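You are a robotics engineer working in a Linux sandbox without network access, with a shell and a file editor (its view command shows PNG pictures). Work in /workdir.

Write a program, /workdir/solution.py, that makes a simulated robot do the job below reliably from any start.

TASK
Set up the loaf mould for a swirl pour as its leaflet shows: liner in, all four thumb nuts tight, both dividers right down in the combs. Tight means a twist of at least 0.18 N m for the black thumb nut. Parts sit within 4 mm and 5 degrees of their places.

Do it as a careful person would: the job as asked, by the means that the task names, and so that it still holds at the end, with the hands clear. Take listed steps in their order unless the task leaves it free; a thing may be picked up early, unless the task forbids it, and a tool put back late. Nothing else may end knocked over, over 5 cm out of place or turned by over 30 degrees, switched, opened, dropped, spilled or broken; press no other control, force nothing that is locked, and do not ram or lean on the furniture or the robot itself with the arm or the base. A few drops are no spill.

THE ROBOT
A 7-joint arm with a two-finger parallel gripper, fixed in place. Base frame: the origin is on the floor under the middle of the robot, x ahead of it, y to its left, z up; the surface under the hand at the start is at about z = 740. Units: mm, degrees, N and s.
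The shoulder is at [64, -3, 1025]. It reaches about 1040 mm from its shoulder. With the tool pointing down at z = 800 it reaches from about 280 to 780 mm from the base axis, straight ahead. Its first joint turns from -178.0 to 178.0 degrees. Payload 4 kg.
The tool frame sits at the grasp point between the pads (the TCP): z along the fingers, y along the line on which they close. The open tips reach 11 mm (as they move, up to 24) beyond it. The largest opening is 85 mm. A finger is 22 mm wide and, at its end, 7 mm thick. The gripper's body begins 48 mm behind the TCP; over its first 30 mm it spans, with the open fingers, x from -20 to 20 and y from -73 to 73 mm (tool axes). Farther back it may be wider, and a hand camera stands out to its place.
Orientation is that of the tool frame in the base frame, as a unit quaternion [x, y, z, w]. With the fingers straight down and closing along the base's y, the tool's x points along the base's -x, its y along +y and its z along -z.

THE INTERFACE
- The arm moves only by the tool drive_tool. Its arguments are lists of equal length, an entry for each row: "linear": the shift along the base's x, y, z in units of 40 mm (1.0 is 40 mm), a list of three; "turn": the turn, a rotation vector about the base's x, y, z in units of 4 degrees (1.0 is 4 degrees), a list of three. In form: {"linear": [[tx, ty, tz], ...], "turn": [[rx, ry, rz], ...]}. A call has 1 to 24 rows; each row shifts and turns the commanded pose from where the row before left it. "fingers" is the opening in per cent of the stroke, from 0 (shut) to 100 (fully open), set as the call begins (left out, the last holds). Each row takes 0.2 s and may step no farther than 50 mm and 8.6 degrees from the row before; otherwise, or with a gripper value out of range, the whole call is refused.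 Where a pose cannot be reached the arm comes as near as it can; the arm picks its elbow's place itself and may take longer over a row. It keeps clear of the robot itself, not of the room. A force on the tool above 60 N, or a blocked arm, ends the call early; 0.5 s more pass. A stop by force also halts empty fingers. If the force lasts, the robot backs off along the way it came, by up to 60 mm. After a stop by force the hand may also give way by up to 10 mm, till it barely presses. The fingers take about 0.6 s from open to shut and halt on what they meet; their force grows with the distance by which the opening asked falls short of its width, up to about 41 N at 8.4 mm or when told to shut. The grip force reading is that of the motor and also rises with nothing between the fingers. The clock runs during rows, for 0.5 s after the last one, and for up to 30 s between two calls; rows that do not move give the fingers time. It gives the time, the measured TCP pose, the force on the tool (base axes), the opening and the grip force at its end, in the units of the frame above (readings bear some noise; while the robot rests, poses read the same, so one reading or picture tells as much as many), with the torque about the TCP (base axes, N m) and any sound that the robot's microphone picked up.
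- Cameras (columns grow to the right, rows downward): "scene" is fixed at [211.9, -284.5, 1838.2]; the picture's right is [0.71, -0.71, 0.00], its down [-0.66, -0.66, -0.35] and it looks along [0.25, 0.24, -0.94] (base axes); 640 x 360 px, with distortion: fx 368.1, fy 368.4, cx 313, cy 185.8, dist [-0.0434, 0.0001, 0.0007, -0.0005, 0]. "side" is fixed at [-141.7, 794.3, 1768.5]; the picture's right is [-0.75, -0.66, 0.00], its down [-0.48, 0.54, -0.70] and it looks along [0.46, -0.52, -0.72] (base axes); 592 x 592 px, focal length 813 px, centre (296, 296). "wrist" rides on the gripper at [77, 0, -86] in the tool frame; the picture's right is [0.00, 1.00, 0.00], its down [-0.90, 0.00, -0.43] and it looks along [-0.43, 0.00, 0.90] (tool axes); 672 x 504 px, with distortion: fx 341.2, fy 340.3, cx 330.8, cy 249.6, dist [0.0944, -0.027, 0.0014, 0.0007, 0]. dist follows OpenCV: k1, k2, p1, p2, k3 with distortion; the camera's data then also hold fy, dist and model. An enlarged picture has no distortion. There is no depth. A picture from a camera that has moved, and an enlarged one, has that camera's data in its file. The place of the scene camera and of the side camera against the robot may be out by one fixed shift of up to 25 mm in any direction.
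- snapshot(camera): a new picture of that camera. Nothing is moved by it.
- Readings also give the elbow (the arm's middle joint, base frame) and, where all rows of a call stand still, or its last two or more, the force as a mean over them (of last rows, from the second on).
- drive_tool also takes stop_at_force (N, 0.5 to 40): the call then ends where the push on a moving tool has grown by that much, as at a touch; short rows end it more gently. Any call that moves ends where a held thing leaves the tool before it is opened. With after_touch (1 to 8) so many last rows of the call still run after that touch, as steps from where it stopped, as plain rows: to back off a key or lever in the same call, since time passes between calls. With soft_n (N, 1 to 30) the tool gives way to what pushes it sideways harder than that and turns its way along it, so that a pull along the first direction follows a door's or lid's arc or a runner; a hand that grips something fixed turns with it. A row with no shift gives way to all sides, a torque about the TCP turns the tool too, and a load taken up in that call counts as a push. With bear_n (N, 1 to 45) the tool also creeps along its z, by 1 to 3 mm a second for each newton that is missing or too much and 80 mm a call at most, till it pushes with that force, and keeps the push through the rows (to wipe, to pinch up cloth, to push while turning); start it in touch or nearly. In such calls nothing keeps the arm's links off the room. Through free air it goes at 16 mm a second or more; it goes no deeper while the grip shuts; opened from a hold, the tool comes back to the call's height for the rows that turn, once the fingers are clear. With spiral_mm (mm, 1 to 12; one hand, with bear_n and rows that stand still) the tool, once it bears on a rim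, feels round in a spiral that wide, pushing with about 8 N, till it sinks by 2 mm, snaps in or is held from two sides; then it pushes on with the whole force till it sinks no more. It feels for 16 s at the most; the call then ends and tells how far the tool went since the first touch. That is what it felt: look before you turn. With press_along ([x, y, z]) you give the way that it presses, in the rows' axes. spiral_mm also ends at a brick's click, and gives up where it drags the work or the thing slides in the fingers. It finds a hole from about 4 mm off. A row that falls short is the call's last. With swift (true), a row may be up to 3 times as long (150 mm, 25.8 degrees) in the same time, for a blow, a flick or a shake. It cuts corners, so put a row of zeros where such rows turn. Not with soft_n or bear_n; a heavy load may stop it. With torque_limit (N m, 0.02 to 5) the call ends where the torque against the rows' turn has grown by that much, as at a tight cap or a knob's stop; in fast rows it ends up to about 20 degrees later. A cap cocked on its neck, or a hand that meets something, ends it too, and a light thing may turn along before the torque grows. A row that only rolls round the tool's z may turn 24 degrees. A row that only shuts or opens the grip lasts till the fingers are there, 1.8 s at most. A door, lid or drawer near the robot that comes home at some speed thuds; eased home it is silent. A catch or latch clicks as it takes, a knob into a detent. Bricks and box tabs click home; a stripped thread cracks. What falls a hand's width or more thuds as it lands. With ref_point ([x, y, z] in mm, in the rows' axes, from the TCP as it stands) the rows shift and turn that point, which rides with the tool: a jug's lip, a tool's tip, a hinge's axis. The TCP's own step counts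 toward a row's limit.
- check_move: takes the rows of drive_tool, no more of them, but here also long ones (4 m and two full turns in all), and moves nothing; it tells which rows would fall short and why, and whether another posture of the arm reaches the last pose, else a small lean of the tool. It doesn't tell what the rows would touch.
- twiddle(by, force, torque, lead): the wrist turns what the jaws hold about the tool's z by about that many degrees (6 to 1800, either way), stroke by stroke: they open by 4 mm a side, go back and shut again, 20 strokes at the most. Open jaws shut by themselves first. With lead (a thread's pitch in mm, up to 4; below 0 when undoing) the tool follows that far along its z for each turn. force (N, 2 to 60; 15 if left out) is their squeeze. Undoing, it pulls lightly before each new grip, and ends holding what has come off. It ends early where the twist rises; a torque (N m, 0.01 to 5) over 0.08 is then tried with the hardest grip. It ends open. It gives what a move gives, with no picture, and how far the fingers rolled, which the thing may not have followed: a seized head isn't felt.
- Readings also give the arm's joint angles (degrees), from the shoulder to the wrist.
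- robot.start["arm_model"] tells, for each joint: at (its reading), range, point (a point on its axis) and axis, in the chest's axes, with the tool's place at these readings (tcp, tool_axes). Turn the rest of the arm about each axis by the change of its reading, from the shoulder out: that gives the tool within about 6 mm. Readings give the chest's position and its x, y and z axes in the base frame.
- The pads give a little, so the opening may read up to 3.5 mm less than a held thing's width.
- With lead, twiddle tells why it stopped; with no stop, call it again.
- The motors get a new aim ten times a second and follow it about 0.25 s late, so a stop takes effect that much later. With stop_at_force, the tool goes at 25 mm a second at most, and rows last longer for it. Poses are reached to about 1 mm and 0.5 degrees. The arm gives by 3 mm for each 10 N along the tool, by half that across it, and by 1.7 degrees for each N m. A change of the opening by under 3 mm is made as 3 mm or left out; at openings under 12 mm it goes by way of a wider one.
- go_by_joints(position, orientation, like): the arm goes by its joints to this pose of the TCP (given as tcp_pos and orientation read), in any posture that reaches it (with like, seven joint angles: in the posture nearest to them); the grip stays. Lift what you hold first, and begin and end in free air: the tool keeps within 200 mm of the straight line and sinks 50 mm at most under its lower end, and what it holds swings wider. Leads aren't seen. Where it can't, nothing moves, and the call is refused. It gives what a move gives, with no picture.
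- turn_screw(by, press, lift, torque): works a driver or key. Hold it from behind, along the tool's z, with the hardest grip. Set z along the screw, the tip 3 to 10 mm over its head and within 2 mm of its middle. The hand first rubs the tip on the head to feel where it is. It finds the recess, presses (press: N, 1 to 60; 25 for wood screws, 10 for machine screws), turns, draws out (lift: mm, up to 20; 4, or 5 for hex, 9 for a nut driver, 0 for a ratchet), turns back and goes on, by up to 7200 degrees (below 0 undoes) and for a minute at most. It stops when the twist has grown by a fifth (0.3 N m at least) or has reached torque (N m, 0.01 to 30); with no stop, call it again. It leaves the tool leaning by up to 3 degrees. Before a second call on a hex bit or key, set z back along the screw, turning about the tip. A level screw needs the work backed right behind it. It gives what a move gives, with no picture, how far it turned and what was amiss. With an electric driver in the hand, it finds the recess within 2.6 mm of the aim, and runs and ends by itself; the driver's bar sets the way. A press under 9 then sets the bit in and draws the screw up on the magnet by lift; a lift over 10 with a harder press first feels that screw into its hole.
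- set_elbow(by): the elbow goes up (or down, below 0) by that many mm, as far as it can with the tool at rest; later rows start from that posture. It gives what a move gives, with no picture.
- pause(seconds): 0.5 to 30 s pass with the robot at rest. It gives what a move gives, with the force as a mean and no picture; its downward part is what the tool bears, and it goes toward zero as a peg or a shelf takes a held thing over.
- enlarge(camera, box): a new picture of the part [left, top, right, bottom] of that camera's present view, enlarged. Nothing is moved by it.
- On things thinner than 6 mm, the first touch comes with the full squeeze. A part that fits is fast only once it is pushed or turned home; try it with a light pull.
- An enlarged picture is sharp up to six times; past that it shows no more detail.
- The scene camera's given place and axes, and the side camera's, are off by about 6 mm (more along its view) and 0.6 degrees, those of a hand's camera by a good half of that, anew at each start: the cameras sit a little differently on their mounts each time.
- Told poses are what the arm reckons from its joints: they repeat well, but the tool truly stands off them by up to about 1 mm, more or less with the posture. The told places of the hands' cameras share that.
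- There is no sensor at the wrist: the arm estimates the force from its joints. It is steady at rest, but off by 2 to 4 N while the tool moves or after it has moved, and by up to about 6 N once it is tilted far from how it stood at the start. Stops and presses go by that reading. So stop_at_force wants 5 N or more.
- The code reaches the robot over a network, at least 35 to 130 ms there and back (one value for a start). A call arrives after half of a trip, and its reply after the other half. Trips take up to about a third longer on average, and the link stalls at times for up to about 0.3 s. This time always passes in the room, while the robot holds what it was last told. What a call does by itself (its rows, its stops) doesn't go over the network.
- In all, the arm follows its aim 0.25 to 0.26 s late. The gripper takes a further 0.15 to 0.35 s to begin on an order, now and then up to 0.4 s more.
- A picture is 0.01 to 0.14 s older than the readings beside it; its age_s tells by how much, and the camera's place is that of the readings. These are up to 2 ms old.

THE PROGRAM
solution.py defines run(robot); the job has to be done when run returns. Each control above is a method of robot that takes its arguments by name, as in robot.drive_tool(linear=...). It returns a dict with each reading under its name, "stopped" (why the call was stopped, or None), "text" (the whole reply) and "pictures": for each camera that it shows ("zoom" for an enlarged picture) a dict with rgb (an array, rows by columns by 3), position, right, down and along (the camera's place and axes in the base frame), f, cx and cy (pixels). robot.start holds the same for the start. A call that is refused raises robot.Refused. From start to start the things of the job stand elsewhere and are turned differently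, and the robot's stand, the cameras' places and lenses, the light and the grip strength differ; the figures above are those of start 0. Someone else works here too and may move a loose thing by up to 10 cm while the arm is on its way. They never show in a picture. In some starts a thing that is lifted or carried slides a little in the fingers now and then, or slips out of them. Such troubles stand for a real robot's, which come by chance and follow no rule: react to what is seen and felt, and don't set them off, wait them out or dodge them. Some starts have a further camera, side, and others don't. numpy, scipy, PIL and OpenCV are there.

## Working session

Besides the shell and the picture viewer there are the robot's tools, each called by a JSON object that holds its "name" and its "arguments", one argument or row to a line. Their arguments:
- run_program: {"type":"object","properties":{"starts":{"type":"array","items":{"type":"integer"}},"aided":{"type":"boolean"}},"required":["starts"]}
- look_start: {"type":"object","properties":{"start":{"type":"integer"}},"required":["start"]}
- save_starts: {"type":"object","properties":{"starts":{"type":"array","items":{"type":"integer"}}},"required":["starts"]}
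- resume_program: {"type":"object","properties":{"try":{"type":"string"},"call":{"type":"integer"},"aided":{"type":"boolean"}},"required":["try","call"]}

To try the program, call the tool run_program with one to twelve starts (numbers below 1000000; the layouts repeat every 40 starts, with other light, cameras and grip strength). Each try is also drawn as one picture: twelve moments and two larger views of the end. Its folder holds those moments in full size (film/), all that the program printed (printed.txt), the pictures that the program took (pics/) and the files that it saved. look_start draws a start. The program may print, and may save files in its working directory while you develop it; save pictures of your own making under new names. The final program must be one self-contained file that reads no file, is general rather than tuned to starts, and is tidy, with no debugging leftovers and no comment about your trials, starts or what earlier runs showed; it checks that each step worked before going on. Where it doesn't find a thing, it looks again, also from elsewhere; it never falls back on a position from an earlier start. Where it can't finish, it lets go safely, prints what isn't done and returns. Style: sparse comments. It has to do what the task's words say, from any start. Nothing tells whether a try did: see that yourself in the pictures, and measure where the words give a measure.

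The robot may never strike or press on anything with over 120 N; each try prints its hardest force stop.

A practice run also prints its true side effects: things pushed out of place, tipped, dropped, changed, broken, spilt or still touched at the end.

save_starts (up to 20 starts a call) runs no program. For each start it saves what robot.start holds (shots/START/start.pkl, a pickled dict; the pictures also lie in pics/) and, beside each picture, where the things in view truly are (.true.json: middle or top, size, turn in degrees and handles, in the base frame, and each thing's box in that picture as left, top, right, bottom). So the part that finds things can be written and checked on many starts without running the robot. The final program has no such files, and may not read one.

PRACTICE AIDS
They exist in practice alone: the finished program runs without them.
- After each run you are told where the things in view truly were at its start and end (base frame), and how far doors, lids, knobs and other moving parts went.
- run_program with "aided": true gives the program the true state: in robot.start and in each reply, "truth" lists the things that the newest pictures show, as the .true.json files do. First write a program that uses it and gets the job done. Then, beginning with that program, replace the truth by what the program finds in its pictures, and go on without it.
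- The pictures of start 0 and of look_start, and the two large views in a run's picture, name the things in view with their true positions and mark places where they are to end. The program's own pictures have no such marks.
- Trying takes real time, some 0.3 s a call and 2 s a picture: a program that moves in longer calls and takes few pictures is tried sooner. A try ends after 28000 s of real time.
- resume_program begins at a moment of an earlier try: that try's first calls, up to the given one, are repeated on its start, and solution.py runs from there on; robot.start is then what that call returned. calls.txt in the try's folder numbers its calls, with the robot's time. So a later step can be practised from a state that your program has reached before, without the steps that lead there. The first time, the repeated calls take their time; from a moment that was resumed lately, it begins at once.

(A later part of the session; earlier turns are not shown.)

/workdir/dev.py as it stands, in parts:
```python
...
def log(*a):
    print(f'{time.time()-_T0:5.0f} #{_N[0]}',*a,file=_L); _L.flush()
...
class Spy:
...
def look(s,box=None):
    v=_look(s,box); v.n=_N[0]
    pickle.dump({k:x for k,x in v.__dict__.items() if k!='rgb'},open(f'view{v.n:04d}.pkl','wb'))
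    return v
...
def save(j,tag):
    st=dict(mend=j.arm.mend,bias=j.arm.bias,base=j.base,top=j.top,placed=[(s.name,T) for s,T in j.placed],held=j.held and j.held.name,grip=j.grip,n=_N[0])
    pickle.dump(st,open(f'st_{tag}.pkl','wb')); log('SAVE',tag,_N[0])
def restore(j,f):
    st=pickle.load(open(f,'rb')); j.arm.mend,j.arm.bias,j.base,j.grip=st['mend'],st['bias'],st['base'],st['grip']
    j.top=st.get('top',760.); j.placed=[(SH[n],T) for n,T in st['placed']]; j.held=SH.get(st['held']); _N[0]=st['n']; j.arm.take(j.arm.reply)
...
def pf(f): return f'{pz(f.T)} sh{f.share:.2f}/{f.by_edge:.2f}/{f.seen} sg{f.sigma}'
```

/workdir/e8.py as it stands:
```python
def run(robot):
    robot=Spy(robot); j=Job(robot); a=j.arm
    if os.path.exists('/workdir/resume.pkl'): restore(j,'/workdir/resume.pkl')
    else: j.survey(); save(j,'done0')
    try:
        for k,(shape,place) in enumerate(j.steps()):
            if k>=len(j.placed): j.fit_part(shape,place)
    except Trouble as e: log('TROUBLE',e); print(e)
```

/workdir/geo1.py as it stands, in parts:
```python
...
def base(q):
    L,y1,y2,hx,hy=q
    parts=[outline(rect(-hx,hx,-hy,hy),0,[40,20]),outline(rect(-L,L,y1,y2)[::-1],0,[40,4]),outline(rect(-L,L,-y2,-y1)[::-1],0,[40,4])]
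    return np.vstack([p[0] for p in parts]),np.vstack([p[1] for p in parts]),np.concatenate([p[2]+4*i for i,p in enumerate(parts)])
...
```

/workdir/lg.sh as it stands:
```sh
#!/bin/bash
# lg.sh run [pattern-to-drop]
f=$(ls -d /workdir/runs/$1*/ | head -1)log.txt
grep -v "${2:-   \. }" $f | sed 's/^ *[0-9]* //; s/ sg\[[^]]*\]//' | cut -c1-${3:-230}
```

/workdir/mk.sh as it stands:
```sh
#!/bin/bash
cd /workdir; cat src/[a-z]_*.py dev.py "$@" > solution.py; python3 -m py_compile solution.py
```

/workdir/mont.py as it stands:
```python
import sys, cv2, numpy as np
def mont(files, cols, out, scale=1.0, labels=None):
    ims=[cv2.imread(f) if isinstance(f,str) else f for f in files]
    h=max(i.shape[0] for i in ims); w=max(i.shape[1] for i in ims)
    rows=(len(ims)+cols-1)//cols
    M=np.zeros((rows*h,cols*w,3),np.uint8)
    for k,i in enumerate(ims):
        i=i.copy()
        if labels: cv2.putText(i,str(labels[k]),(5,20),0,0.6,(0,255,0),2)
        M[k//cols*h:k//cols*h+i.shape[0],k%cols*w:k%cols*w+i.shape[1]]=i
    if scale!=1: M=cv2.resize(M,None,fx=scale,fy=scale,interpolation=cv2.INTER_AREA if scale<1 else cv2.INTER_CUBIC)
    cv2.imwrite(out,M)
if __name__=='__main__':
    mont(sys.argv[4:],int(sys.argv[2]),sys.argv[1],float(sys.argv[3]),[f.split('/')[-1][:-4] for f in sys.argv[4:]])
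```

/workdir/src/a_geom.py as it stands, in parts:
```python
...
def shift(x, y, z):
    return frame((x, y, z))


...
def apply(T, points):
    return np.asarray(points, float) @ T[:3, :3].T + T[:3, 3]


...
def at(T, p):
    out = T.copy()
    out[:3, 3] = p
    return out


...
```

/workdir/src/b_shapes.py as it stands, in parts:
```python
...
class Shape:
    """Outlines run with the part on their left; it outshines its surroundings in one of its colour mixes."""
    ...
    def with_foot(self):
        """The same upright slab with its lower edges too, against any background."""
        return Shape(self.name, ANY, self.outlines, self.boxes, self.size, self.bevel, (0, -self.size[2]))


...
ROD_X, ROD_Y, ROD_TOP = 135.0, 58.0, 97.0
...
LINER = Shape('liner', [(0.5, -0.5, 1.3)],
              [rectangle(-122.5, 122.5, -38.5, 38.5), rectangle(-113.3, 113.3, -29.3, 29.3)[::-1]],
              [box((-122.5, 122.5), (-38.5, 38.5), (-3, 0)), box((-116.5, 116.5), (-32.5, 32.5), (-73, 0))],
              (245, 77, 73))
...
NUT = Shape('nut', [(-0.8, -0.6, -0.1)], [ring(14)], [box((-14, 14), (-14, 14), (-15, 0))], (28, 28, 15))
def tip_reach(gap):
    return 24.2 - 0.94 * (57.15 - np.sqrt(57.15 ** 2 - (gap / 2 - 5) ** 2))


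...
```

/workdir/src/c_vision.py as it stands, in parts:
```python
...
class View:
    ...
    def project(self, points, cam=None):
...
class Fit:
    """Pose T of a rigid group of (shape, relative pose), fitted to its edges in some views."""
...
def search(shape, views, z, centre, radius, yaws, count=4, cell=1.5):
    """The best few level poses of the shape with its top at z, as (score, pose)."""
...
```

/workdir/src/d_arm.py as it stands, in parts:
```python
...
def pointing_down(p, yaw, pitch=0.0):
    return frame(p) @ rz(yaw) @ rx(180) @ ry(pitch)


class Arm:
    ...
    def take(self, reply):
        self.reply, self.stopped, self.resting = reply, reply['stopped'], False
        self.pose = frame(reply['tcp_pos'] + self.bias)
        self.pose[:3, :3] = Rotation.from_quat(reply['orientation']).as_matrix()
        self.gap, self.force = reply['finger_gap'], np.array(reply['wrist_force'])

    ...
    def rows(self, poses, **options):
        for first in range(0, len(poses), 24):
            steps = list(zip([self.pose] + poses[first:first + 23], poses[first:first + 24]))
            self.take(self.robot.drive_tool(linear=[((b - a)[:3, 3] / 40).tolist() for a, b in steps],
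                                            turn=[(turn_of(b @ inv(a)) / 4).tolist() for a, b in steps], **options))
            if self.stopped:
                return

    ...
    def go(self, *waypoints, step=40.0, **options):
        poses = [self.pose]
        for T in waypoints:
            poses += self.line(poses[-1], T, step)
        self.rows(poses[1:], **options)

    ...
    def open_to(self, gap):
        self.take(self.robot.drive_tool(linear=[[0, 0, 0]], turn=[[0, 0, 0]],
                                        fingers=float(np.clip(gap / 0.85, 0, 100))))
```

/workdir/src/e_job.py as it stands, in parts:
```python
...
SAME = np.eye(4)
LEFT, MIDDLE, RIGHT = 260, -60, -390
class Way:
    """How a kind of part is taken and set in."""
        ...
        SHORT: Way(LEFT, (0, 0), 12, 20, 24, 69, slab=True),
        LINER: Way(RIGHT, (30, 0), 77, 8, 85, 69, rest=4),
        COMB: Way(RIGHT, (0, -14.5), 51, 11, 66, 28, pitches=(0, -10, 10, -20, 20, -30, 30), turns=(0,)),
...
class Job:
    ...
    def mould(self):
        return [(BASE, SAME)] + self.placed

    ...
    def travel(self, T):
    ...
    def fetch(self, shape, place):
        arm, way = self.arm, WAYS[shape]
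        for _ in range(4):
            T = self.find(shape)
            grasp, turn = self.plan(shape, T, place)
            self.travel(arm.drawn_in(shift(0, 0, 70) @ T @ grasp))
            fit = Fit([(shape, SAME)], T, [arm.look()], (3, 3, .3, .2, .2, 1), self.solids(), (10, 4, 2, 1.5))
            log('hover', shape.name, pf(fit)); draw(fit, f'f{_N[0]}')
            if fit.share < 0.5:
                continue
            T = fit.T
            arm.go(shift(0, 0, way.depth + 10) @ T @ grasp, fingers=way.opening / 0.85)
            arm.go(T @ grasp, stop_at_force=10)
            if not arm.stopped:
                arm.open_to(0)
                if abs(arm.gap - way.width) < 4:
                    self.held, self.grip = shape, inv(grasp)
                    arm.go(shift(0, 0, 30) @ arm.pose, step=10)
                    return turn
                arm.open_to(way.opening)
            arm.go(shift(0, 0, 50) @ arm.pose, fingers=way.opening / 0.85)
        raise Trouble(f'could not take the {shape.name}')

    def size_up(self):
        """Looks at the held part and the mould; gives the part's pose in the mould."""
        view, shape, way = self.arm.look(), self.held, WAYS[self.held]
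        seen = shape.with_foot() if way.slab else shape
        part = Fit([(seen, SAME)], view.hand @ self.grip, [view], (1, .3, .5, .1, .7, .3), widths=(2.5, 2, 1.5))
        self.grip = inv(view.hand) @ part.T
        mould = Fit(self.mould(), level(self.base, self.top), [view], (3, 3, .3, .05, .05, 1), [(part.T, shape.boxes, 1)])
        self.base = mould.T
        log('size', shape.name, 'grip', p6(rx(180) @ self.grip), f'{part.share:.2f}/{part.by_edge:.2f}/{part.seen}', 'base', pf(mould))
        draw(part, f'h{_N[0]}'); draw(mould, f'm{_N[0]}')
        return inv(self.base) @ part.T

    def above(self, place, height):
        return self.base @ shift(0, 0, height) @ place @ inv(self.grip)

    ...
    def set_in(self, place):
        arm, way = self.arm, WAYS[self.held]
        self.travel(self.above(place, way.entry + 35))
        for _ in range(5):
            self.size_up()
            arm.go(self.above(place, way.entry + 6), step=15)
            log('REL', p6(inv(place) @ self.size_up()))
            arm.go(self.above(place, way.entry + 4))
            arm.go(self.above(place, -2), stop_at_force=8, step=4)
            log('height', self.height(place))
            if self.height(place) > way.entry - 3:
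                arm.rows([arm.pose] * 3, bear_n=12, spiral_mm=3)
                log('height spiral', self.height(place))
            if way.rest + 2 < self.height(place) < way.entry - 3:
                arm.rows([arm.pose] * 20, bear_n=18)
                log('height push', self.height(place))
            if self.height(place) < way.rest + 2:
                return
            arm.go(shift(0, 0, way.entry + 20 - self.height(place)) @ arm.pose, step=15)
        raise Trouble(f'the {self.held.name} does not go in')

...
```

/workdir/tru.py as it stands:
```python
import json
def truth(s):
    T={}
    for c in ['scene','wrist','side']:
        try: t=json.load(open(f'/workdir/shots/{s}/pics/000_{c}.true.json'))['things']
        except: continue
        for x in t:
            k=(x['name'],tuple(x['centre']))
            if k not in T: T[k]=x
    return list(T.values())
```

View /workdir/v/m1.png

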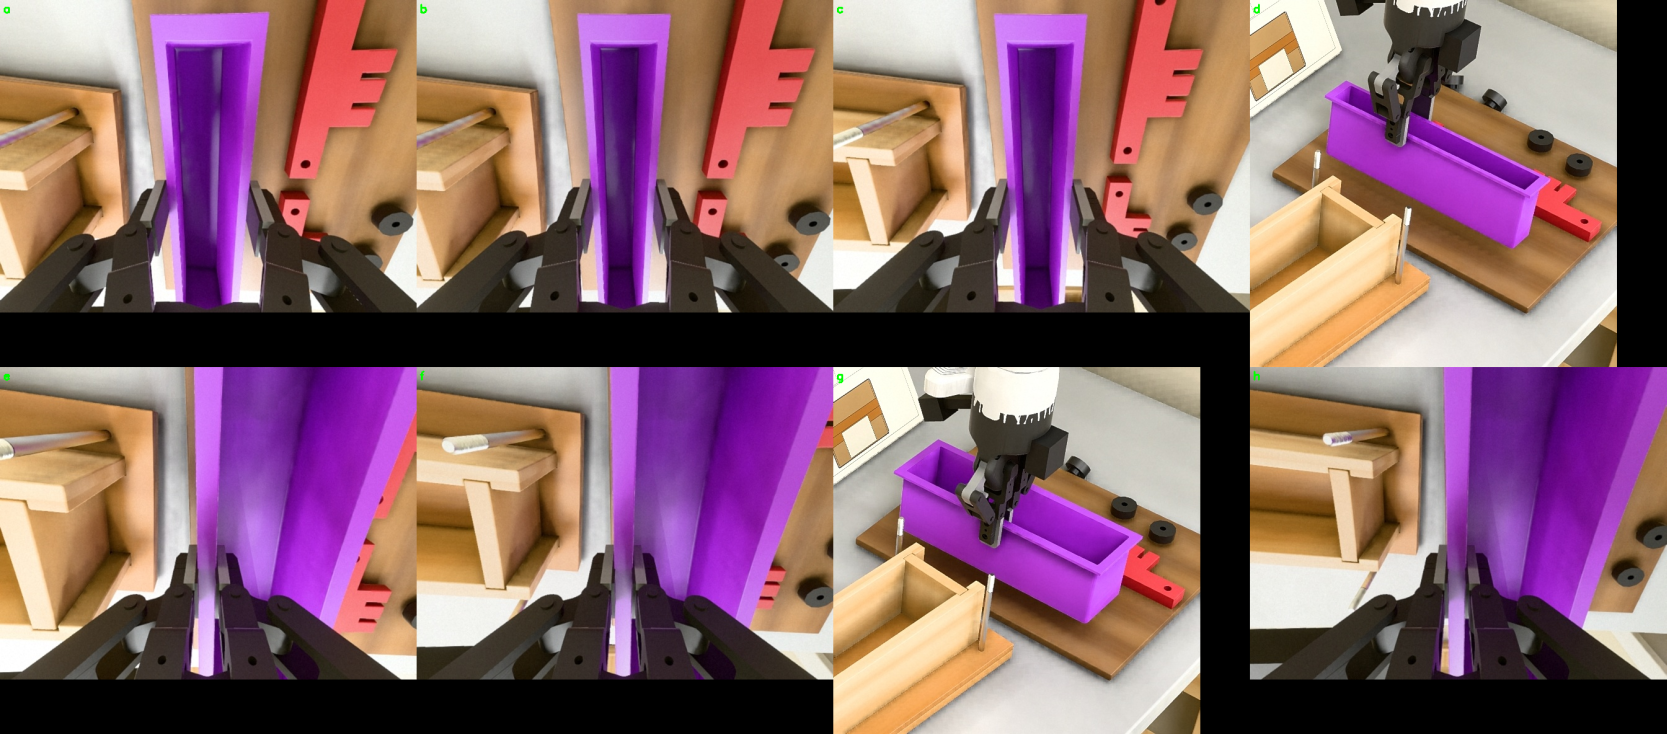

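```bash
cd /workdir; python3 - <<'E'
s=open('/workdir/src/b_shapes.py').read()
s=s.replace('''

ANY =''','''
    def squeezed(self, width):
        scale = np.array([1, width / self.size[1], 1])
        return Shape(self.name, self.mixes, [o * scale[:2] for o in self.outlines], self.boxes * scale, self.size)


ANY =''')
open('/workdir/src/b_shapes.py','w').write(s)
s=open('/workdir/src/e_job.py').read()
s=s.replace("Way(RIGHT, (30, 0), 77, 8, 85, 69, rest=4)","Way(RIGHT, (30, 0), 36, 13, 85, 69, rest=7)")
s=s.replace("seen = shape.with_foot() if way.slab else shape","seen = shape.with_foot() if way.slab else shape.squeezed(view.gap) if shape is LINER else shape")
s=s.replace("[(part.T, shape.boxes, 1)]","[(part.T, seen.boxes, 1)]")
s=s.replace("self.above(place, -2), stop","self.above(place, way.rest or -2), stop")
s=s.replace("abs(arm.gap - way.width) < 4:","abs(arm.gap - way.width) < (12 if shape is LINER else 2.5):")
open('/workdir/src/e_job.py','w').write(s)
E
cp runs/015_start0/st_done4.pkl resume.pkl; ./mk.sh e8.py
```

```text
(no output)
```

{"name": "resume_program", "arguments": {
  "try": "015_start0",
  "call": 133,
  "aided": true
}}

```text
start 0: the program ran to its end; ended at 278 s after 55 calls; force stops 0; side effects: lm liner is still touched; picture: runs/018_start0/film.png
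truly, at the start (base frame, mm): grooved mould base middle [476.0, -32.0, 798.0], turned -95.0 degrees; purple mould liner middle [452.0, -275.0, 787.0], turned -90.0 degrees; long mould wall middle [419.0, 380.0, 789.0], turned 1.0 degrees; short mould wall middle [356.0, 186.0, 785.0], turned -89.0 degrees; red comb clamp middle [369.0, -373.0, 758.0], turned -90.0 degrees; swirl divider middle [420.0, 284.0, 801.0], turned 1.0 degrees; long mould wall middle [419.0, 330.0, 789.0], turned 1.0 degrees; short mould wall middle [486.0, 188.0, 785.0], turned -89.0 degrees; red comb clamp middle [535.0, -373.0, 758.0], turned -90.0 degrees; swirl divider middle [420.0, 239.0, 801.0], turned 1.0 degrees; black thumb nut middle [364.0, -438.0, 758.0], turned -76.0 degrees; black thumb nut middle [417.0, -447.0, 758.0], turned 0.0 degrees; black thumb nut middle [499.0, -483.0, 752.0], turned 162.0 degrees; black thumb nut middle [558.0, -487.0, 750.0], turned -63.0 degrees; slotted parts board middle [420.0, 282.0, 753.0], turned -89.0 degrees
truly, at the end (base frame, mm): grooved mould base middle [474.0, -33.0, 798.0], turned -95.0 degrees; purple mould liner middle [539.0, -16.0, 1036.0], turned -88.0 degrees; long mould wall middle [430.0, -29.0, 791.0], turned -95.0 degrees; short mould wall middle [463.0, -156.0, 794.0], turned -96.0 degrees; red comb clamp middle [369.0, -373.0, 758.0], turned -90.0 degrees; swirl divider middle [420.0, 284.0, 801.0], turned 1.0 degrees; long mould wall middle [513.0, -38.0, 790.0], turned 84.0 degrees; short mould wall middle [486.0, 89.0, 794.0], turned -95.0 degrees; red comb clamp middle [535.0, -373.0, 758.0], turned -90.0 degrees; swirl divider middle [420.0, 239.0, 801.0], turned 1.0 degrees; black thumb nut middle [364.0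, -438.0, 758.0], turned -76.0 degrees; black thumb nut middle [417.0, -447.0, 758.0], turned 0.0 degrees; black thumb nut middle [499.0, -484.0, 752.0], turned 162.0 degrees; black thumb nut middle [559.0, -487.0, 750.0], turned -64.0 degrees; carton leaflet middle [791.0, -250.0, 873.0], turned -90.0 degrees; loaf mould leaflet middle [749.0, 263.0, 873.0], turned -84.0 degrees
no comb in sight
```

```bash
cd /workdir; ./lg.sh 018 '   \. \|cand.*sh0.[0-6]\|SAVE held'
```

```text
#139   cand liner 0.66 [452.27 -275.77 824.29 y-0.05 t0.14] sh0.92/0.92/250
#143 hover liner [452.04 -275.39 824.09 y0.02 t0.06] sh0.88/0.83/145
#155   cand liner 0.66 [452.67 -276.67 824.81 y-0.20 t0.11] sh0.89/0.90/251
#159 hover liner [452.52 -276.30 824.26 y-0.10 t0.17] sh0.87/0.82/144
#166 size liner grip [-31.35  -0.46  -9.96][-0.   -0.13 -0.07] 0.61/0.63/76 base [474.98 -33.97 760.11 y84.55 t0.01] sh1.00/1.00/79
#169 size liner grip [-31.42  -0.58 -10.03][-0.01 -0.34 -0.07] 0.62/0.63/74 base [474.83 -33.89 760.32 y84.50 t0.02] sh0.96/0.94/113
#169 REL [ 0.73 -0.51 74.66][-0.25 -0.23  0.29]
#171 height 7.187278577861093
#176 placed liner [ 0.17 -1.11  0.02][-0.   -0.   -0.05] [475.84 -33.26 832.83 y84.55 t0.01] sh0.07/0.10/166
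#176 SAVE done5 176
#188 TROUBLE no comb in sight
```

```bash
cd /workdir; grep -A5 "#143 hover\|#159 hover\|#169 REL\|#171 height" runs/018_start0/log.txt | grep "   \. " | cut -c7-220; cd runs/018_start0;  python3 ../../mont.py ../../v/m1.png 2 0.5 h169_0.jpg p176_0.jpg
```

```text
#144    . drive 2 [  0.48  -0.   -47.33] {'fingers': 100.0} t 218.9 p 482.1 -274.8 856.0 F -1.3 0.0 -0.8 M -0.02 -0.41 0.14 g 85.2 0.0 j -33 37 1 91 -1 52 34
#145    . drive 1 [ -0.02  -0.1  -22.13] {'stop_at_force': 10} t 220.4 p 482.3 -274.4 835.0 F -0.1 0.2 -1.1 M -0.1 -0.01 -0.01 g 85.2 0.0 j -33 39 1 92 -1 49 34
#146    . drive 1 [0 0 0] {'fingers': 0.0} t 222.4 p 482.5 -274.6 834.6 F 0.4 0.4 -1.2 M -0.15 0.01 0.0 g 0.0 30.4 j -33 39 1 92 -1 48 34
#147    . drive 1 [0 0 0] {'fingers': 100.0} t 224.0 p 482.6 -274.7 835.1 F 0.2 -0.1 -0.6 M -0.19 0.06 0.04 g 86.0 0.3 j -33 39 1 92 -1 49 34
#148    . drive 2 [ 0.  0. 50.] {'fingers': 100.0} t 225.0 p 482.1 -274.6 885.6 F 0.1 1.2 -1.5 M -0.11 0.03 -0.04 g 85.2 0.1 j -33 35 1 89 0 56 34
#160    . drive 2 [ -0.96   0.5  -47.84] {'fingers': 100.0} t 238.9 p 481.6 -275.9 856.6 F -0.9 0.7 -0.6 M -0.27 -0.2 0.09 g 85.2 0.0 j -33 37 1 91 -1 52 34
#161    . drive 1 [  0.64   0.1  -22.54] {'stop_at_force': 10} t 240.4 p 482.0 -275.9 834.5 F -0.1 -0.1 -0.4 M -0.09 -0.13 0.02 g 85.2 0.1 j -33 39 1 92 -1 49 34
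#162    . drive 1 [0 0 0] {'fingers': 0.0} t 242.3 p 483.2 -276.0 840.2 F -1.2 0.8 9.0 M -0.23 -0.19 0.01 g 36.4 40.7 j -33 39 1 92 -1 49 34
#163    . drive 4 [ 0.  0. 30.] {} t 243.8 p 482.0 -275.4 864.3 F 0.5 1.1 -1.4 M -0.23 -0.04 -0.05 g 36.4 40.0 j -33 37 1 90 -1 53 34
#170    . drive 1 [-0.37 -0.66 -1.79] {} t 252.0 p 476.4 -2.0 916.2 F -0.5 1.8 -2.8 M -0.13 -0.2 0.03 g 36.4 40.1 j -16 25 -22 103 12 55 73
#171    . drive 17 [  0.44  -0.03 -65.99] {'stop_at_force': 8} t 256.0 p 477.4 -2.6 850.4 F 1.0 1.5 -3.0 M -0.22 -0.06 -0.11 g 80.4 37.8 j -14 31 -20 108 15 43 70
#172    . drive 1 [0 0 0] {'fingers': 100.0} t 257.1 p 477.7 -2.7 850.1 F 2.6 1.9 -1.6 M -0.25 0.12 -0.15 g 85.6 0.0 j -14 31 -20 108 15 43 70
#173    . drive 3 [ 0.  0. 30.] {} t 258.3 p 477.1 -2.3 879.2 F 0.8 2.1 -1.7 M -0.06 -0.39 -0.02 g 85.6 0.0 j -16 28 -21 106 14 48 72
#174    . drive 2 [ 0.  0. 60.] {'fingers': 100} t 259.3 p 476.6 -2.3 939.4 F 0.1 0.0 -1.6 M 0.02 -0.11 -0.07 g 85.2 0.1 j -17 23 -23 101 11 58 75
```

View /workdir/v/m1.png

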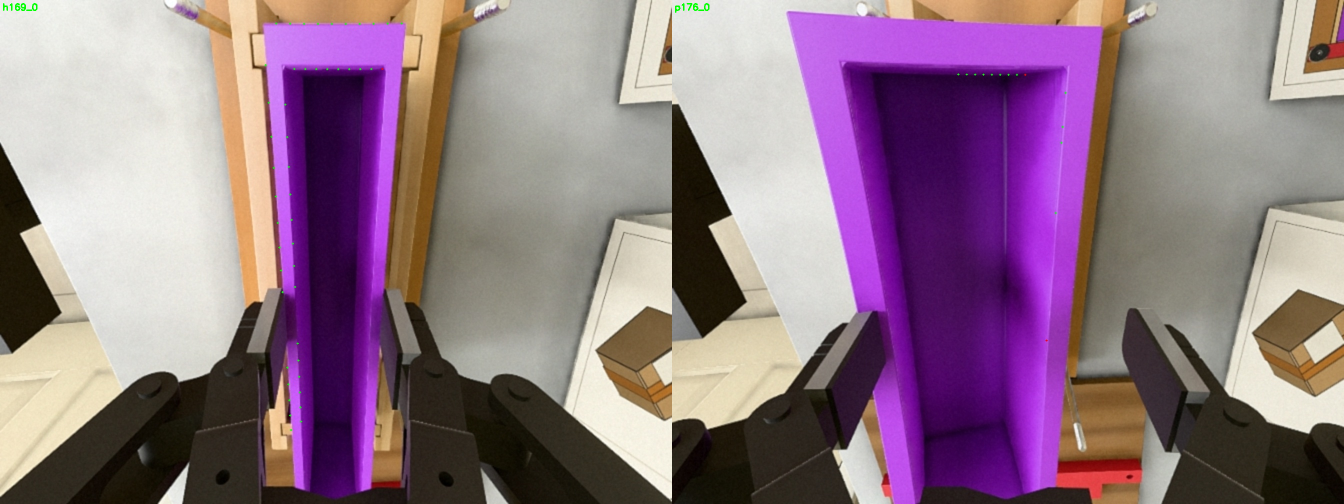

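```bash
cd /workdir; python3 - <<'E'
s=open('/workdir/src/b_shapes.py').read()
a=s.index("    def squeezed"); b=s.index("\nANY =")
s=s[:a]+s[b:]
open('/workdir/src/b_shapes.py','w').write(s)
s=open('/workdir/src/e_job.py').read()
s=s.replace("Way(RIGHT, (30, 0), 36, 13, 85, 69, rest=7)","Way(RIGHT, (30, 33.9), 9.2, 11, 24, 69, rest=9)")
s=s.replace(" else shape.squeezed(view.gap) if shape is LINER else shape"," else shape")
s=s.replace("(12 if shape is LINER else 2.5)","2.5")
s=s.replace("(1, .3, .5, .1, .7, .3), widths=(2.5, 2, 1.5))","(1, .3, .5, .1 if way.slab else 1, .7, .3), widths=(2.5, 2, 1.5))")
open('/workdir/src/e_job.py','w').write(s)
E
./mk.sh e8.py
```

```text
(no output)
```

{"name": "resume_program", "arguments": {
  "try": "015_start0",
  "call": 133,
  "aided": true
}}

```text
start 0: the program ran to its end; ended at 407 s after 134 calls; force stops 0; side effects: none; picture: runs/019_start0/film.png
truly, at the start (base frame, mm): grooved mould base middle [476.0, -32.0, 798.0], turned -95.0 degrees; purple mould liner middle [452.0, -275.0, 787.0], turned -90.0 degrees; long mould wall middle [419.0, 380.0, 789.0], turned 1.0 degrees; short mould wall middle [356.0, 186.0, 785.0], turned -89.0 degrees; red comb clamp middle [369.0, -373.0, 758.0], turned -90.0 degrees; swirl divider middle [420.0, 284.0, 801.0], turned 1.0 degrees; long mould wall middle [419.0, 330.0, 789.0], turned 1.0 degrees; short mould wall middle [486.0, 188.0, 785.0], turned -89.0 degrees; red comb clamp middle [535.0, -373.0, 758.0], turned -90.0 degrees; swirl divider middle [420.0, 239.0, 801.0], turned 1.0 degrees; black thumb nut middle [364.0, -438.0, 758.0], turned -76.0 degrees; black thumb nut middle [417.0, -447.0, 758.0], turned 0.0 degrees; black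 thumb nut middle [499.0, -483.0, 752.0], turned 162.0 degrees; black thumb nut middle [558.0, -487.0, 750.0], turned -63.0 degrees; slotted parts board middle [420.0, 282.0, 753.0], turned -89.0 degrees
truly, at the end (base frame, mm): grooved mould base middle [475.0, -33.0, 798.0], turned -95.0 degrees; purple mould liner middle [474.0, -32.0, 796.0], turned -6.0 degrees; long mould wall middle [435.0, -30.0, 790.0], turned -96.0 degrees; short mould wall middle [463.0, -156.0, 794.0], turned -96.0 degrees; red comb clamp middle [487.0, 87.0, 836.0], turned -95.0 degrees; swirl divider middle [466.0, -32.0, 814.0], turned 85.0 degrees; long mould wall middle [514.0, -38.0, 790.0], turned 84.0 degrees; short mould wall middle [487.0, 90.0, 794.0], turned -96.0 degrees; red comb clamp middle [464.0, -153.0, 836.0], turned 84.0 degrees; swirl divider middle [484.0, -34.0, 814.0], turned 84.0 degrees; black thumb nut middle [364.0, -438.0, 758.0], turned -76.0 degrees; black thumb nut middle [417.0, -447.0, 758.0], turned 0.0 degrees; black thumb nut middle [499.0, -483.0, 752.0], turned 162.0 degrees; black thumb nut middle [558.0, -487.0, 750.0], turned -63.0 degrees; slotted parts board middle [420.0, 283.0, 753.0], turned -89.0 degrees; loaf mould leaflet middle [749.0, 263.0, 873.0], turned -84.0 degrees
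```

```bash
cd /workdir; ./lg.sh 019 '   \. \|cand.*sh0.[0-6]\|SAVE held'
```

```text
#139   cand liner 0.66 [452.02 -275.69 824.12 y0.03 t0.07] sh0.92/0.91/250
#142 hover liner [452.13 -275.51 824.16 y0.09 t0.09] sh0.89/0.87/139
#149 size liner grip [-30.68 -33.77 -13.33][1.09 0.23 0.08] 0.71/0.67/75 base [474.96 -34.04 759.89 y84.59 t0.00] sh1.00/1.00/27
#152 size liner grip [-30.73 -33.73 -13.22][1.61 0.03 0.12] 0.84/0.85/75 base [474.52 -34.01 759.83 y84.56 t0.02] sh0.93/0.67/40
#152 REL [-0.22  0.52 75.88][0.56 0.21 0.35]
#154 height 8.177551824913039
#159 placed liner [ 0.51  0.9  -0.21][ 0.04 -0.06 -0.07] [473.83 -32.61 832.89 y84.36 t0.06] sh0.82/0.85/155
#159 SAVE done5 159
#165   cand comb 0.83 [535.43 -358.70 764.89 y-0.05 t0.14] sh0.91/0.83/360
#165   cand comb 0.81 [369.42 -358.87 764.70 y0.34 t0.19] sh0.91/0.81/316
#169 hover comb [535.49 -358.62 764.79 y0.08 t0.17] sh0.93/0.96/180
#177 size comb grip [  0.37 -14.15  -9.93][  0.53   1.5  179.9 ] 0.97/0.98/113 base [474.54 -33.09 760.30 y84.48 t0.03] sh0.70/0.74/161
#180 size comb grip [  0.29 -14.11  -9.91][  0.97   2.18 179.84] 0.96/0.98/113 base [474.91 -33.13 760.53 y84.50 t0.05] sh0.81/0.76/137
#180 REL [ 1.03 -0.45 34.27][ 0.64 -0.41 -0.07]
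#182 height 7.028603041245432
#183 height push -0.9756073786890056
#188 placed comb [-1.5  -0.38 -0.4 ][ 0.11 -0.06  0.02] [462.89 -167.70 842.99 y174.45 t0.13] sh0.92/0.90/153
#188 SAVE done6 188
#194   cand comb 0.81 [369.88 -358.96 764.92 y0.12 t0.21] sh0.90/0.76/316
#198 hover comb [369.33 -358.54 764.82 y0.10 t0.18] sh0.99/0.99/180
#205 size comb grip [-0.68 14.47 -9.64][1.21 0.31 0.15] 0.90/0.94/111 base [474.67 -33.01 760.29 y84.36 t0.02] sh0.70/0.69/165
#208 size comb grip [-0.73 14.46 -9.55][1.54 0.47 0.13] 0.96/0.98/111 base [474.61 -33.36 760.25 y84.36 t0.02] sh0.63/0.74/133
#208 REL [-0.42 -0.08 33.94][ 0.24  0.27 -0.51]
#210 height -0.3481498315363609
#215 placed comb [-0.06  1.33 -0.35][0.1  0.02 0.45] [487.71 101.70 843.10 y-5.13 t0.10] sh0.97/0.98/135
#215 SAVE done7 215
#221   cand divider 0.55 [420.47 239.77 850.64 y0.68 t0.01] sh0.97/0.98/97
#221   cand divider 0.53 [419.87 284.82 850.83 y0.68 t0.06] sh0.81/0.90/97
#224 hover divider [421.61 240.14 850.65 y0.67 t0.01] sh0.77/0.74/53
#231 size divider grip [-45.04   0.07  -9.08][0.   0.56 0.08] 0.89/0.83/18 base [474.70 -34.06 760.03 y84.49 t0.06] sh0.89/0.85/328
#234 size divider grip [-45.13   0.08  -9.05][0.   0.55 0.08] 0.83/0.75/18 base [474.65 -34.24 760.14 y84.50 t0.06] sh0.89/0.89/308
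#234 REL [-0.12 -0.37 86.17][0.03 0.04 0.24]
#236 height 1.066483363845208
#241 placed divider [-0.31 -0.27  0.34][-0.    0.09 -0.1 ] [485.77 -34.77 863.31 y84.57 t0.05] sh1.00/1.00/58
#241 SAVE done8 241
#247   cand divider 0.58 [419.97 285.34 850.70 y0.66 t0.06] sh0.75/0.86/97
#250 hover divider [420.91 285.31 850.70 y0.75 t0.05] sh0.79/0.66/53
#257 size divider grip [-45.94   0.08  -9.05][-0.   -0.16  0.08] 1.00/1.00/18 base [474.97 -34.25 760.18 y84.45 t0.04] sh0.86/0.81/348
#260 size divider grip [-45.97   0.1   -9.02][-0.   -0.11  0.07] 1.00/1.00/18 base [474.99 -34.26 760.20 y84.42 t0.05] sh0.85/0.76/325
#260 REL [ 0.17 -0.71 86.39][ 0.19 -0.31  0.46]
#262 height 0.7837751236583728
#267 placed divider [ 0.22 -0.29  0.43][-0.    0.13 -0.13] [466.16 -32.51 863.50 y84.56 t0.04] sh1.00/1.00/58
#267 SAVE done9 267
```

```bash
cd /workdir; grep -A3 "#180 REL\|#169 hover" runs/019_start0/log.txt | grep "   \. " | cut -c7-220; cd runs/019_start0;  python3 ../../mont.py ../../v/m1.png 2 0.6 h180_0.jpg p188_0.jpg h260_0.jpg p267_0.jpg
```

```text
#170    . drive 2 [ -0.14   0.2  -48.69] {'fingers': 77.64705882352942} t 263.6 p 534.7 -372.4 794.7 F 0.6 0.7 0.4 M -0.05 0.08 0.02 g 66.0 0.0 j -37 54 3 69 -3 57 -140
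#171    . drive 1 [  0.56  -0.1  -20.29] {'stop_at_force': 10} t 265.0 p 535.9 -372.3 774.7 F -0.6 3.5 -0.6 M -0.59 -0.09 0.0 g 66.0 0.1 j -37 56 3 69 -3 56 -140
#172    . drive 1 [0 0 0] {'fingers': 0.0} t 266.9 p 535.7 -372.2 774.7 F -0.2 3.3 -0.7 M -0.58 -0.02 0.05 g 50.8 41.1 j -37 56 3 69 -3 56 -140
#181    . drive 1 [ 0.89 -0.65 -2.11] {} t 279.5 p 462.3 -152.4 885.4 F -0.5 0.2 -0.5 M -0.09 -0.11 0.08 g 50.8 40.5 j -51 35 -44 102 27 54 -9
#182    . drive 9 [  0.01  -0.36 -33.81] {'stop_at_force': 8} t 281.9 p 462.6 -153.1 860.6 F 0.4 1.0 -0.3 M -0.29 -0.02 0.2 g 50.8 40.7 j -50 36 -42 104 29 50 -11 stopped in row 9: the force on the tool changed by 
```

View /workdir/v/m1.png

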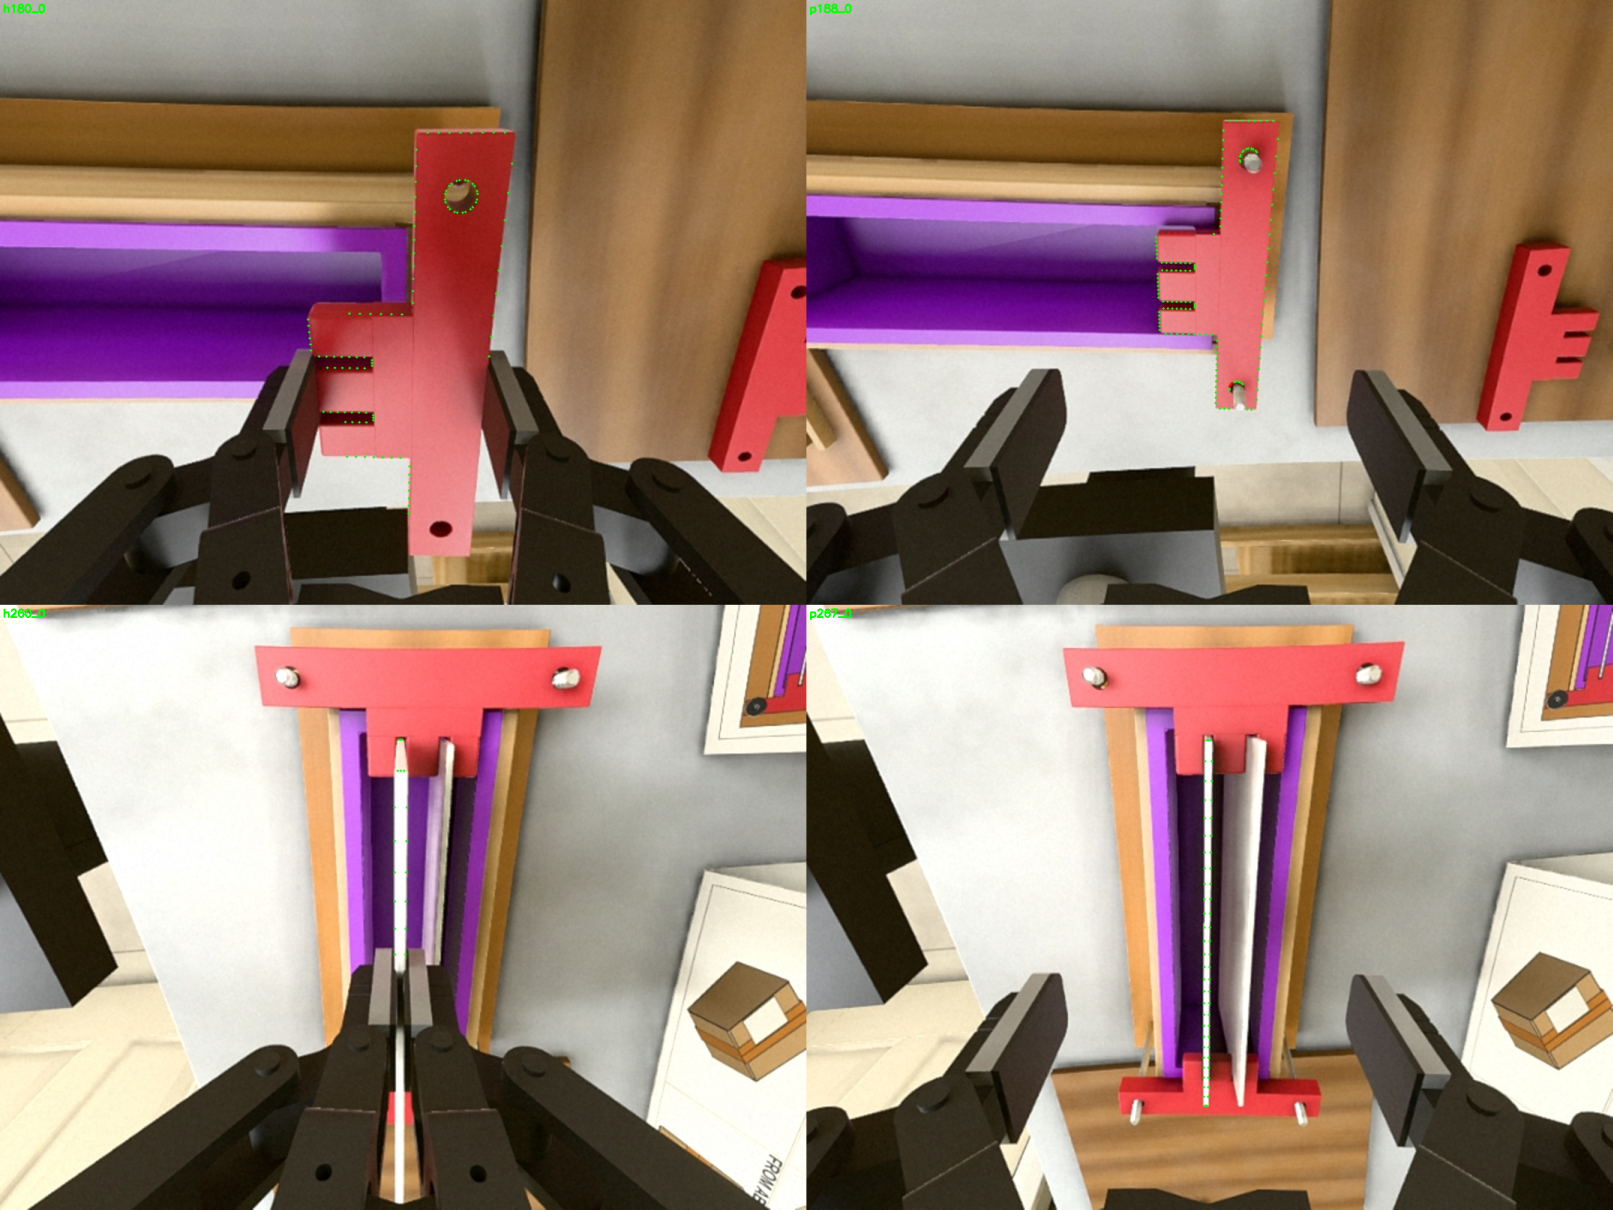

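```bash
cd /workdir; python3 - <<'E'
from tru import truth
import numpy as np
S=set()
for s in range(40):
    T=truth(s)
    for x in T:
        if 'fittings' in x['name']: S.add(tuple(x['size'])); 
    L=[x for x in T if 'carton' in x['name']]; N=[x['centre'] for x in T if 'nut' in x['name']]; B=[x for x in T if 'fittings' in x['name']]
    if s%3==0: print(s,B and (B[0]['centre'],B[0]['yaw']),L and (L[0]['centre'],L[0]['yaw'],L[0]['size']),max(N))
print(S)
E
cat > e9.py <<'E'
def run(robot):
    robot=Spy(robot); j=Job(robot); a=j.arm; restore(j,'/workdir/runs/019_start0/st_done7.pkl')
    def zoom(p,t,r=45):
        v=a.look(); c=v.project(np.array(p,float)); v=a.look([c[0]-r*4/3,c[1]-r,c[0]+r*4/3,c[1]+r]); cv2.imwrite(t+'.jpg',v.rgb[...,::-1]); pickle.dump(v.__dict__,open(t+'.pkl','wb')); return v
    n=np.array([499,-483,752.])
    j.travel(pointing_down(n+(-32,0,40),0,25.5)); zoom(n,'a')
    j.travel(pointing_down(n+(-10,0,40),0,-10)); zoom(n,'b')
    n=np.array([417,-447,766.])
    j.travel(pointing_down(n+(0,0,60),0,0)); v=zoom(n,'c')
    c=search(NUT,[a.look()],766,n,10,np.arange(0,30,3),1,cell=.7)[0][1]
    f=Fit([(NUT,SAME)],c,[a.look()],(3,3,.2,.1,.1,10)); log(pf(f)); n=f.T[:3,3]
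    G=pointing_down((0,0,tip_reach(27)-10),0)
    a.go(shift(*n)@shift(0,0,20)@G,fingers=50); a.go(shift(*n)@G,stop_at_force=8); a.open_to(0)
    j.held=NUT; a.go(shift(0,0,30)@a.pose); zoom(apply(a.pose,(0,0,18)),'d',55)
    R=j.base@shift(ROD_X,-ROD_Y,ROD_TOP+15); R=at(SAME,R[:3,3])
    j.travel(shift(0,0,25)@R@G); v=a.look()
    f=Fit(j.mould(),j.base,[v],(3,3,.3,.05,.05,1)); log(pf(f)); j.base=f.T;  R=at(SAME,apply(j.base,(ROD_X,-ROD_Y,ROD_TOP+15)))
    a.go(shift(0,0,5)@R@G); zoom(apply(a.pose,(0,0,24)),'e',55); log(R[:3,3],(R@G)[:3,3]); save(j,'nut')
    a.go(shift(0,0,-8)@R@G,stop_at_force=6,step=3); zoom(apply(a.pose,(0,0,24)),'f',55)
    a.rows([a.pose]*5,bear_n=6); zoom(apply(a.pose,(0,0,24)),'g',55)
    for k in range(2):
        r=robot.twiddle(by=720,force=15,torque=.3,lead=1.0); a.take(r); log(r['text']); zoom(apply(a.pose,(0,0,24)),'hi'[k],55)
E
./mk.sh e9.py
```

```text
0 [] [] [558.0, -487.0, 750.0]
3 [] [] [593.0, -537.0, 758.0]
6 [] [] [621.0, -577.0, 758.0]
9 [] [] [700.0, -499.0, 758.0]
12 [] [] [705.0, -436.0, 749.0]
15 [] [] [709.0, -537.0, 758.0]
18 [] [] [587.0, -520.0, 758.0]
21 [] [] [591.0, -493.0, 753.0]
24 ([559.0, -397.0, 745.0], -92.0) [] [695.0, -511.0, 758.0]
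27 [] [] [696.0, -509.0, 758.0]
30 ([429.0, -397.0, 745.0], -88.0) ([791.0, -300.0, 873.0], -90.0, [420.0, 193.0, 265.0]) [538.0, -490.0, 758.0]
33 [] [] [564.0, -506.0, 758.0]
36 [] [] [524.0, -504.0, 758.0]
39 [] [] [557.0, -397.0, 758.0]
{(250.0, 320.0, 11.0)}
```

{"name": "resume_program", "arguments": {
  "try": "019_start0",
  "call": 215,
  "aided": true
}}

```text
start 0: the program ran to its end; ended at 402 s after 49 calls; force stops 0; side effects: lm base is still touched; picture: runs/020_start0/film.png
truly, at the start (base frame, mm): grooved mould base middle [476.0, -32.0, 798.0], turned -95.0 degrees; purple mould liner middle [452.0, -275.0, 787.0], turned -90.0 degrees; long mould wall middle [419.0, 380.0, 789.0], turned 1.0 degrees; short mould wall middle [356.0, 186.0, 785.0], turned -89.0 degrees; red comb clamp middle [369.0, -373.0, 758.0], turned -90.0 degrees; swirl divider middle [420.0, 284.0, 801.0], turned 1.0 degrees; long mould wall middle [419.0, 330.0, 789.0], turned 1.0 degrees; short mould wall middle [486.0, 188.0, 785.0], turned -89.0 degrees; red comb clamp middle [535.0, -373.0, 758.0], turned -90.0 degrees; swirl divider middle [420.0, 239.0, 801.0], turned 1.0 degrees; black thumb nut middle [364.0, -438.0, 758.0], turned -76.0 degrees; black thumb nut middle [417.0, -447.0, 758.0], turned 0.0 degrees; black thumb nut middle [499.0, -483.0, 752.0], turned 162.0 degrees; black thumb nut middle [558.0, -487.0, 750.0], turned -63.0 degrees; slotted parts board middle [420.0, 282.0, 753.0], turned -89.0 degrees
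truly, at the end (base frame, mm):
```

```bash
cd /workdir; ./lg.sh 020 'xxx' 300| tail -48 | grep -v "^elbow\|^chest\|^joint\|^orient\|^wrist_f\|^moment"; cd runs/020_start0; python3 ../../mont.py ../../v/m1.png 3 0.75 [a-i].jpg
```

```text
#227    . drive 3 [  0.     0.   117.05] {} t 348.6 p 488.1 -482.1 910.7 F -0.1 1.3 -2.3 M -0.21 -0.05 0.09 g 85.2 0.0 j -45 61 2 32 6 95 46
#228    . go_by 0  {} t 351.1 p 416.9 -446.9 910.2 F 0.3 0.5 1.0 M -0.09 0.01 0.07 g 85.2 0.1 j -52 42 0 70 0 68 51
#229    . drive 3 [ -0.11   0.68 -84.25] {} t 352.3 p 417.0 -446.0 825.8 F -0.6 1.0 -2.1 M -0.15 -0.04 0.1 g 85.2 0.0 j -52 47 0 76 0 56 52
#234 [426.78 -449.83 766.00 y5.97 t0.00] sh0.44/0.44/48
#235    . drive 1 [  9.32  -2.9  -26.38] {'fingers': 50} t 355.6 p 426.5 -449.6 799.1 F -0.7 1.2 -0.4 M -0.15 -0.21 0.12 g 42.8 0.0 j -51 50 0 75 0 54 51
#236    . drive 1 [ -0.08   0.4  -19.48] {'stop_at_force': 8} t 357.0 p 426.6 -449.0 779.5 F 0.8 1.0 0.0 M -0.17 0.11 0.08 g 42.8 0.0 j -51 52 0 76 0 52 50
#237    . drive 1 [0 0 0] {'fingers': 0.0} t 358.7 p 426.3 -449.1 780.3 F 1.1 0.9 0.1 M -0.07 0.12 0.04 g 28.0 41.1 j -51 52 0 76 0 52 51
#238    . drive 1 [ 0.  0. 30.] {} t 359.7 p 426.3 -449.0 810.4 F -0.1 -0.6 -1.6 M 0.15 -0.04 0.06 g 28.0 41.2 j -51 50 0 75 0 55 51
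#242    . drive 18 [118.53 544.55 101.12] {} t 365.3 p 545.2 95.6 911.4 F -1.0 1.5 -1.8 M -0.34 -0.25 0.0 g 28.0 40.6 j 9 32 -4 88 2 59 -13
#244 [474.94 -34.10 760.56 y84.37 t0.03] sh0.75/0.69/241
#245    . drive 1 [  0.31  -0.53 -20.11] {} t 367.5 p 545.8 95.1 891.3 F -0.6 1.4 0.3 M -0.17 -0.2 0.1 g 28.0 40.6 j 9 34 -4 90 3 57 -13
#248 [545.84  94.58 872.57] [545.84  94.58 886.17]
#248 SAVE nut 248
#249    . drive 5 [  0.41   0.24 -13.07] {'stop_at_force': 6} t 370.5 p 545.7 95.1 886.2 F -1.9 1.4 0.8 M -0.14 -0.22 -0.04 g 28.0 40.6 j 9 34 -3 90 2 55 -13 stopped in row 5: the force on the tool changed by as much a
#253    . drive 5 [0. 0. 0.] {'bear_n': 6} t 373.5 p 545.2 94.9 885.7 F -3.6 1.1 5.0 M -0.13 -0.17 -0.03 g 28.0 41.0 j 9 34 -3 91 2 55 -13
#257    . twidd 0  {'by': 720, 'force': 15, 'torque': 0.3, 'lead': 1.0} t 397.3 p 545.7 93.2 880.8 F -0.7 2.3 0.5 M -0.28 -0.02 0.04 g 0.0 21.5 j 11 35 0 90 0 55 -21 heard: thud fingers rolled: 190.0 strokes: 2 stopped: the grip shut on nothing
#257 t: 397.3
tcp_pos: [545.7, 93.2, 880.8]
mean force: [-0.43, 1.81, 1.2]
finger_gap: 0.0
grip_force: 21.5
heard: thud
fingers rolled: 190.0
strokes: 2
stopped: the grip shut on nothing
#261    . twidd 0  {'by': 720, 'force': 15, 'torque': 0.3, 'lead': 1.0} t 400.8 p 545.8 93.2 880.8 F -0.5 2.2 0.3 M -0.28 -0.05 0.05 g 0.0 21.1 j 11 35 0 90 0 55 -21 fingers rolled: 0.0 strokes: 0 stopped: the jaws are shut, and hold nothing
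#261 t: 400.8
tcp_pos: [545.8, 93.2, 880.8]
mean force: [-0.51, 2.23, 0.29]
finger_gap: 0.0
grip_force: 21.1
fingers rolled: 0.0
strokes: 0
stopped: the jaws are shut, and hold nothing
```

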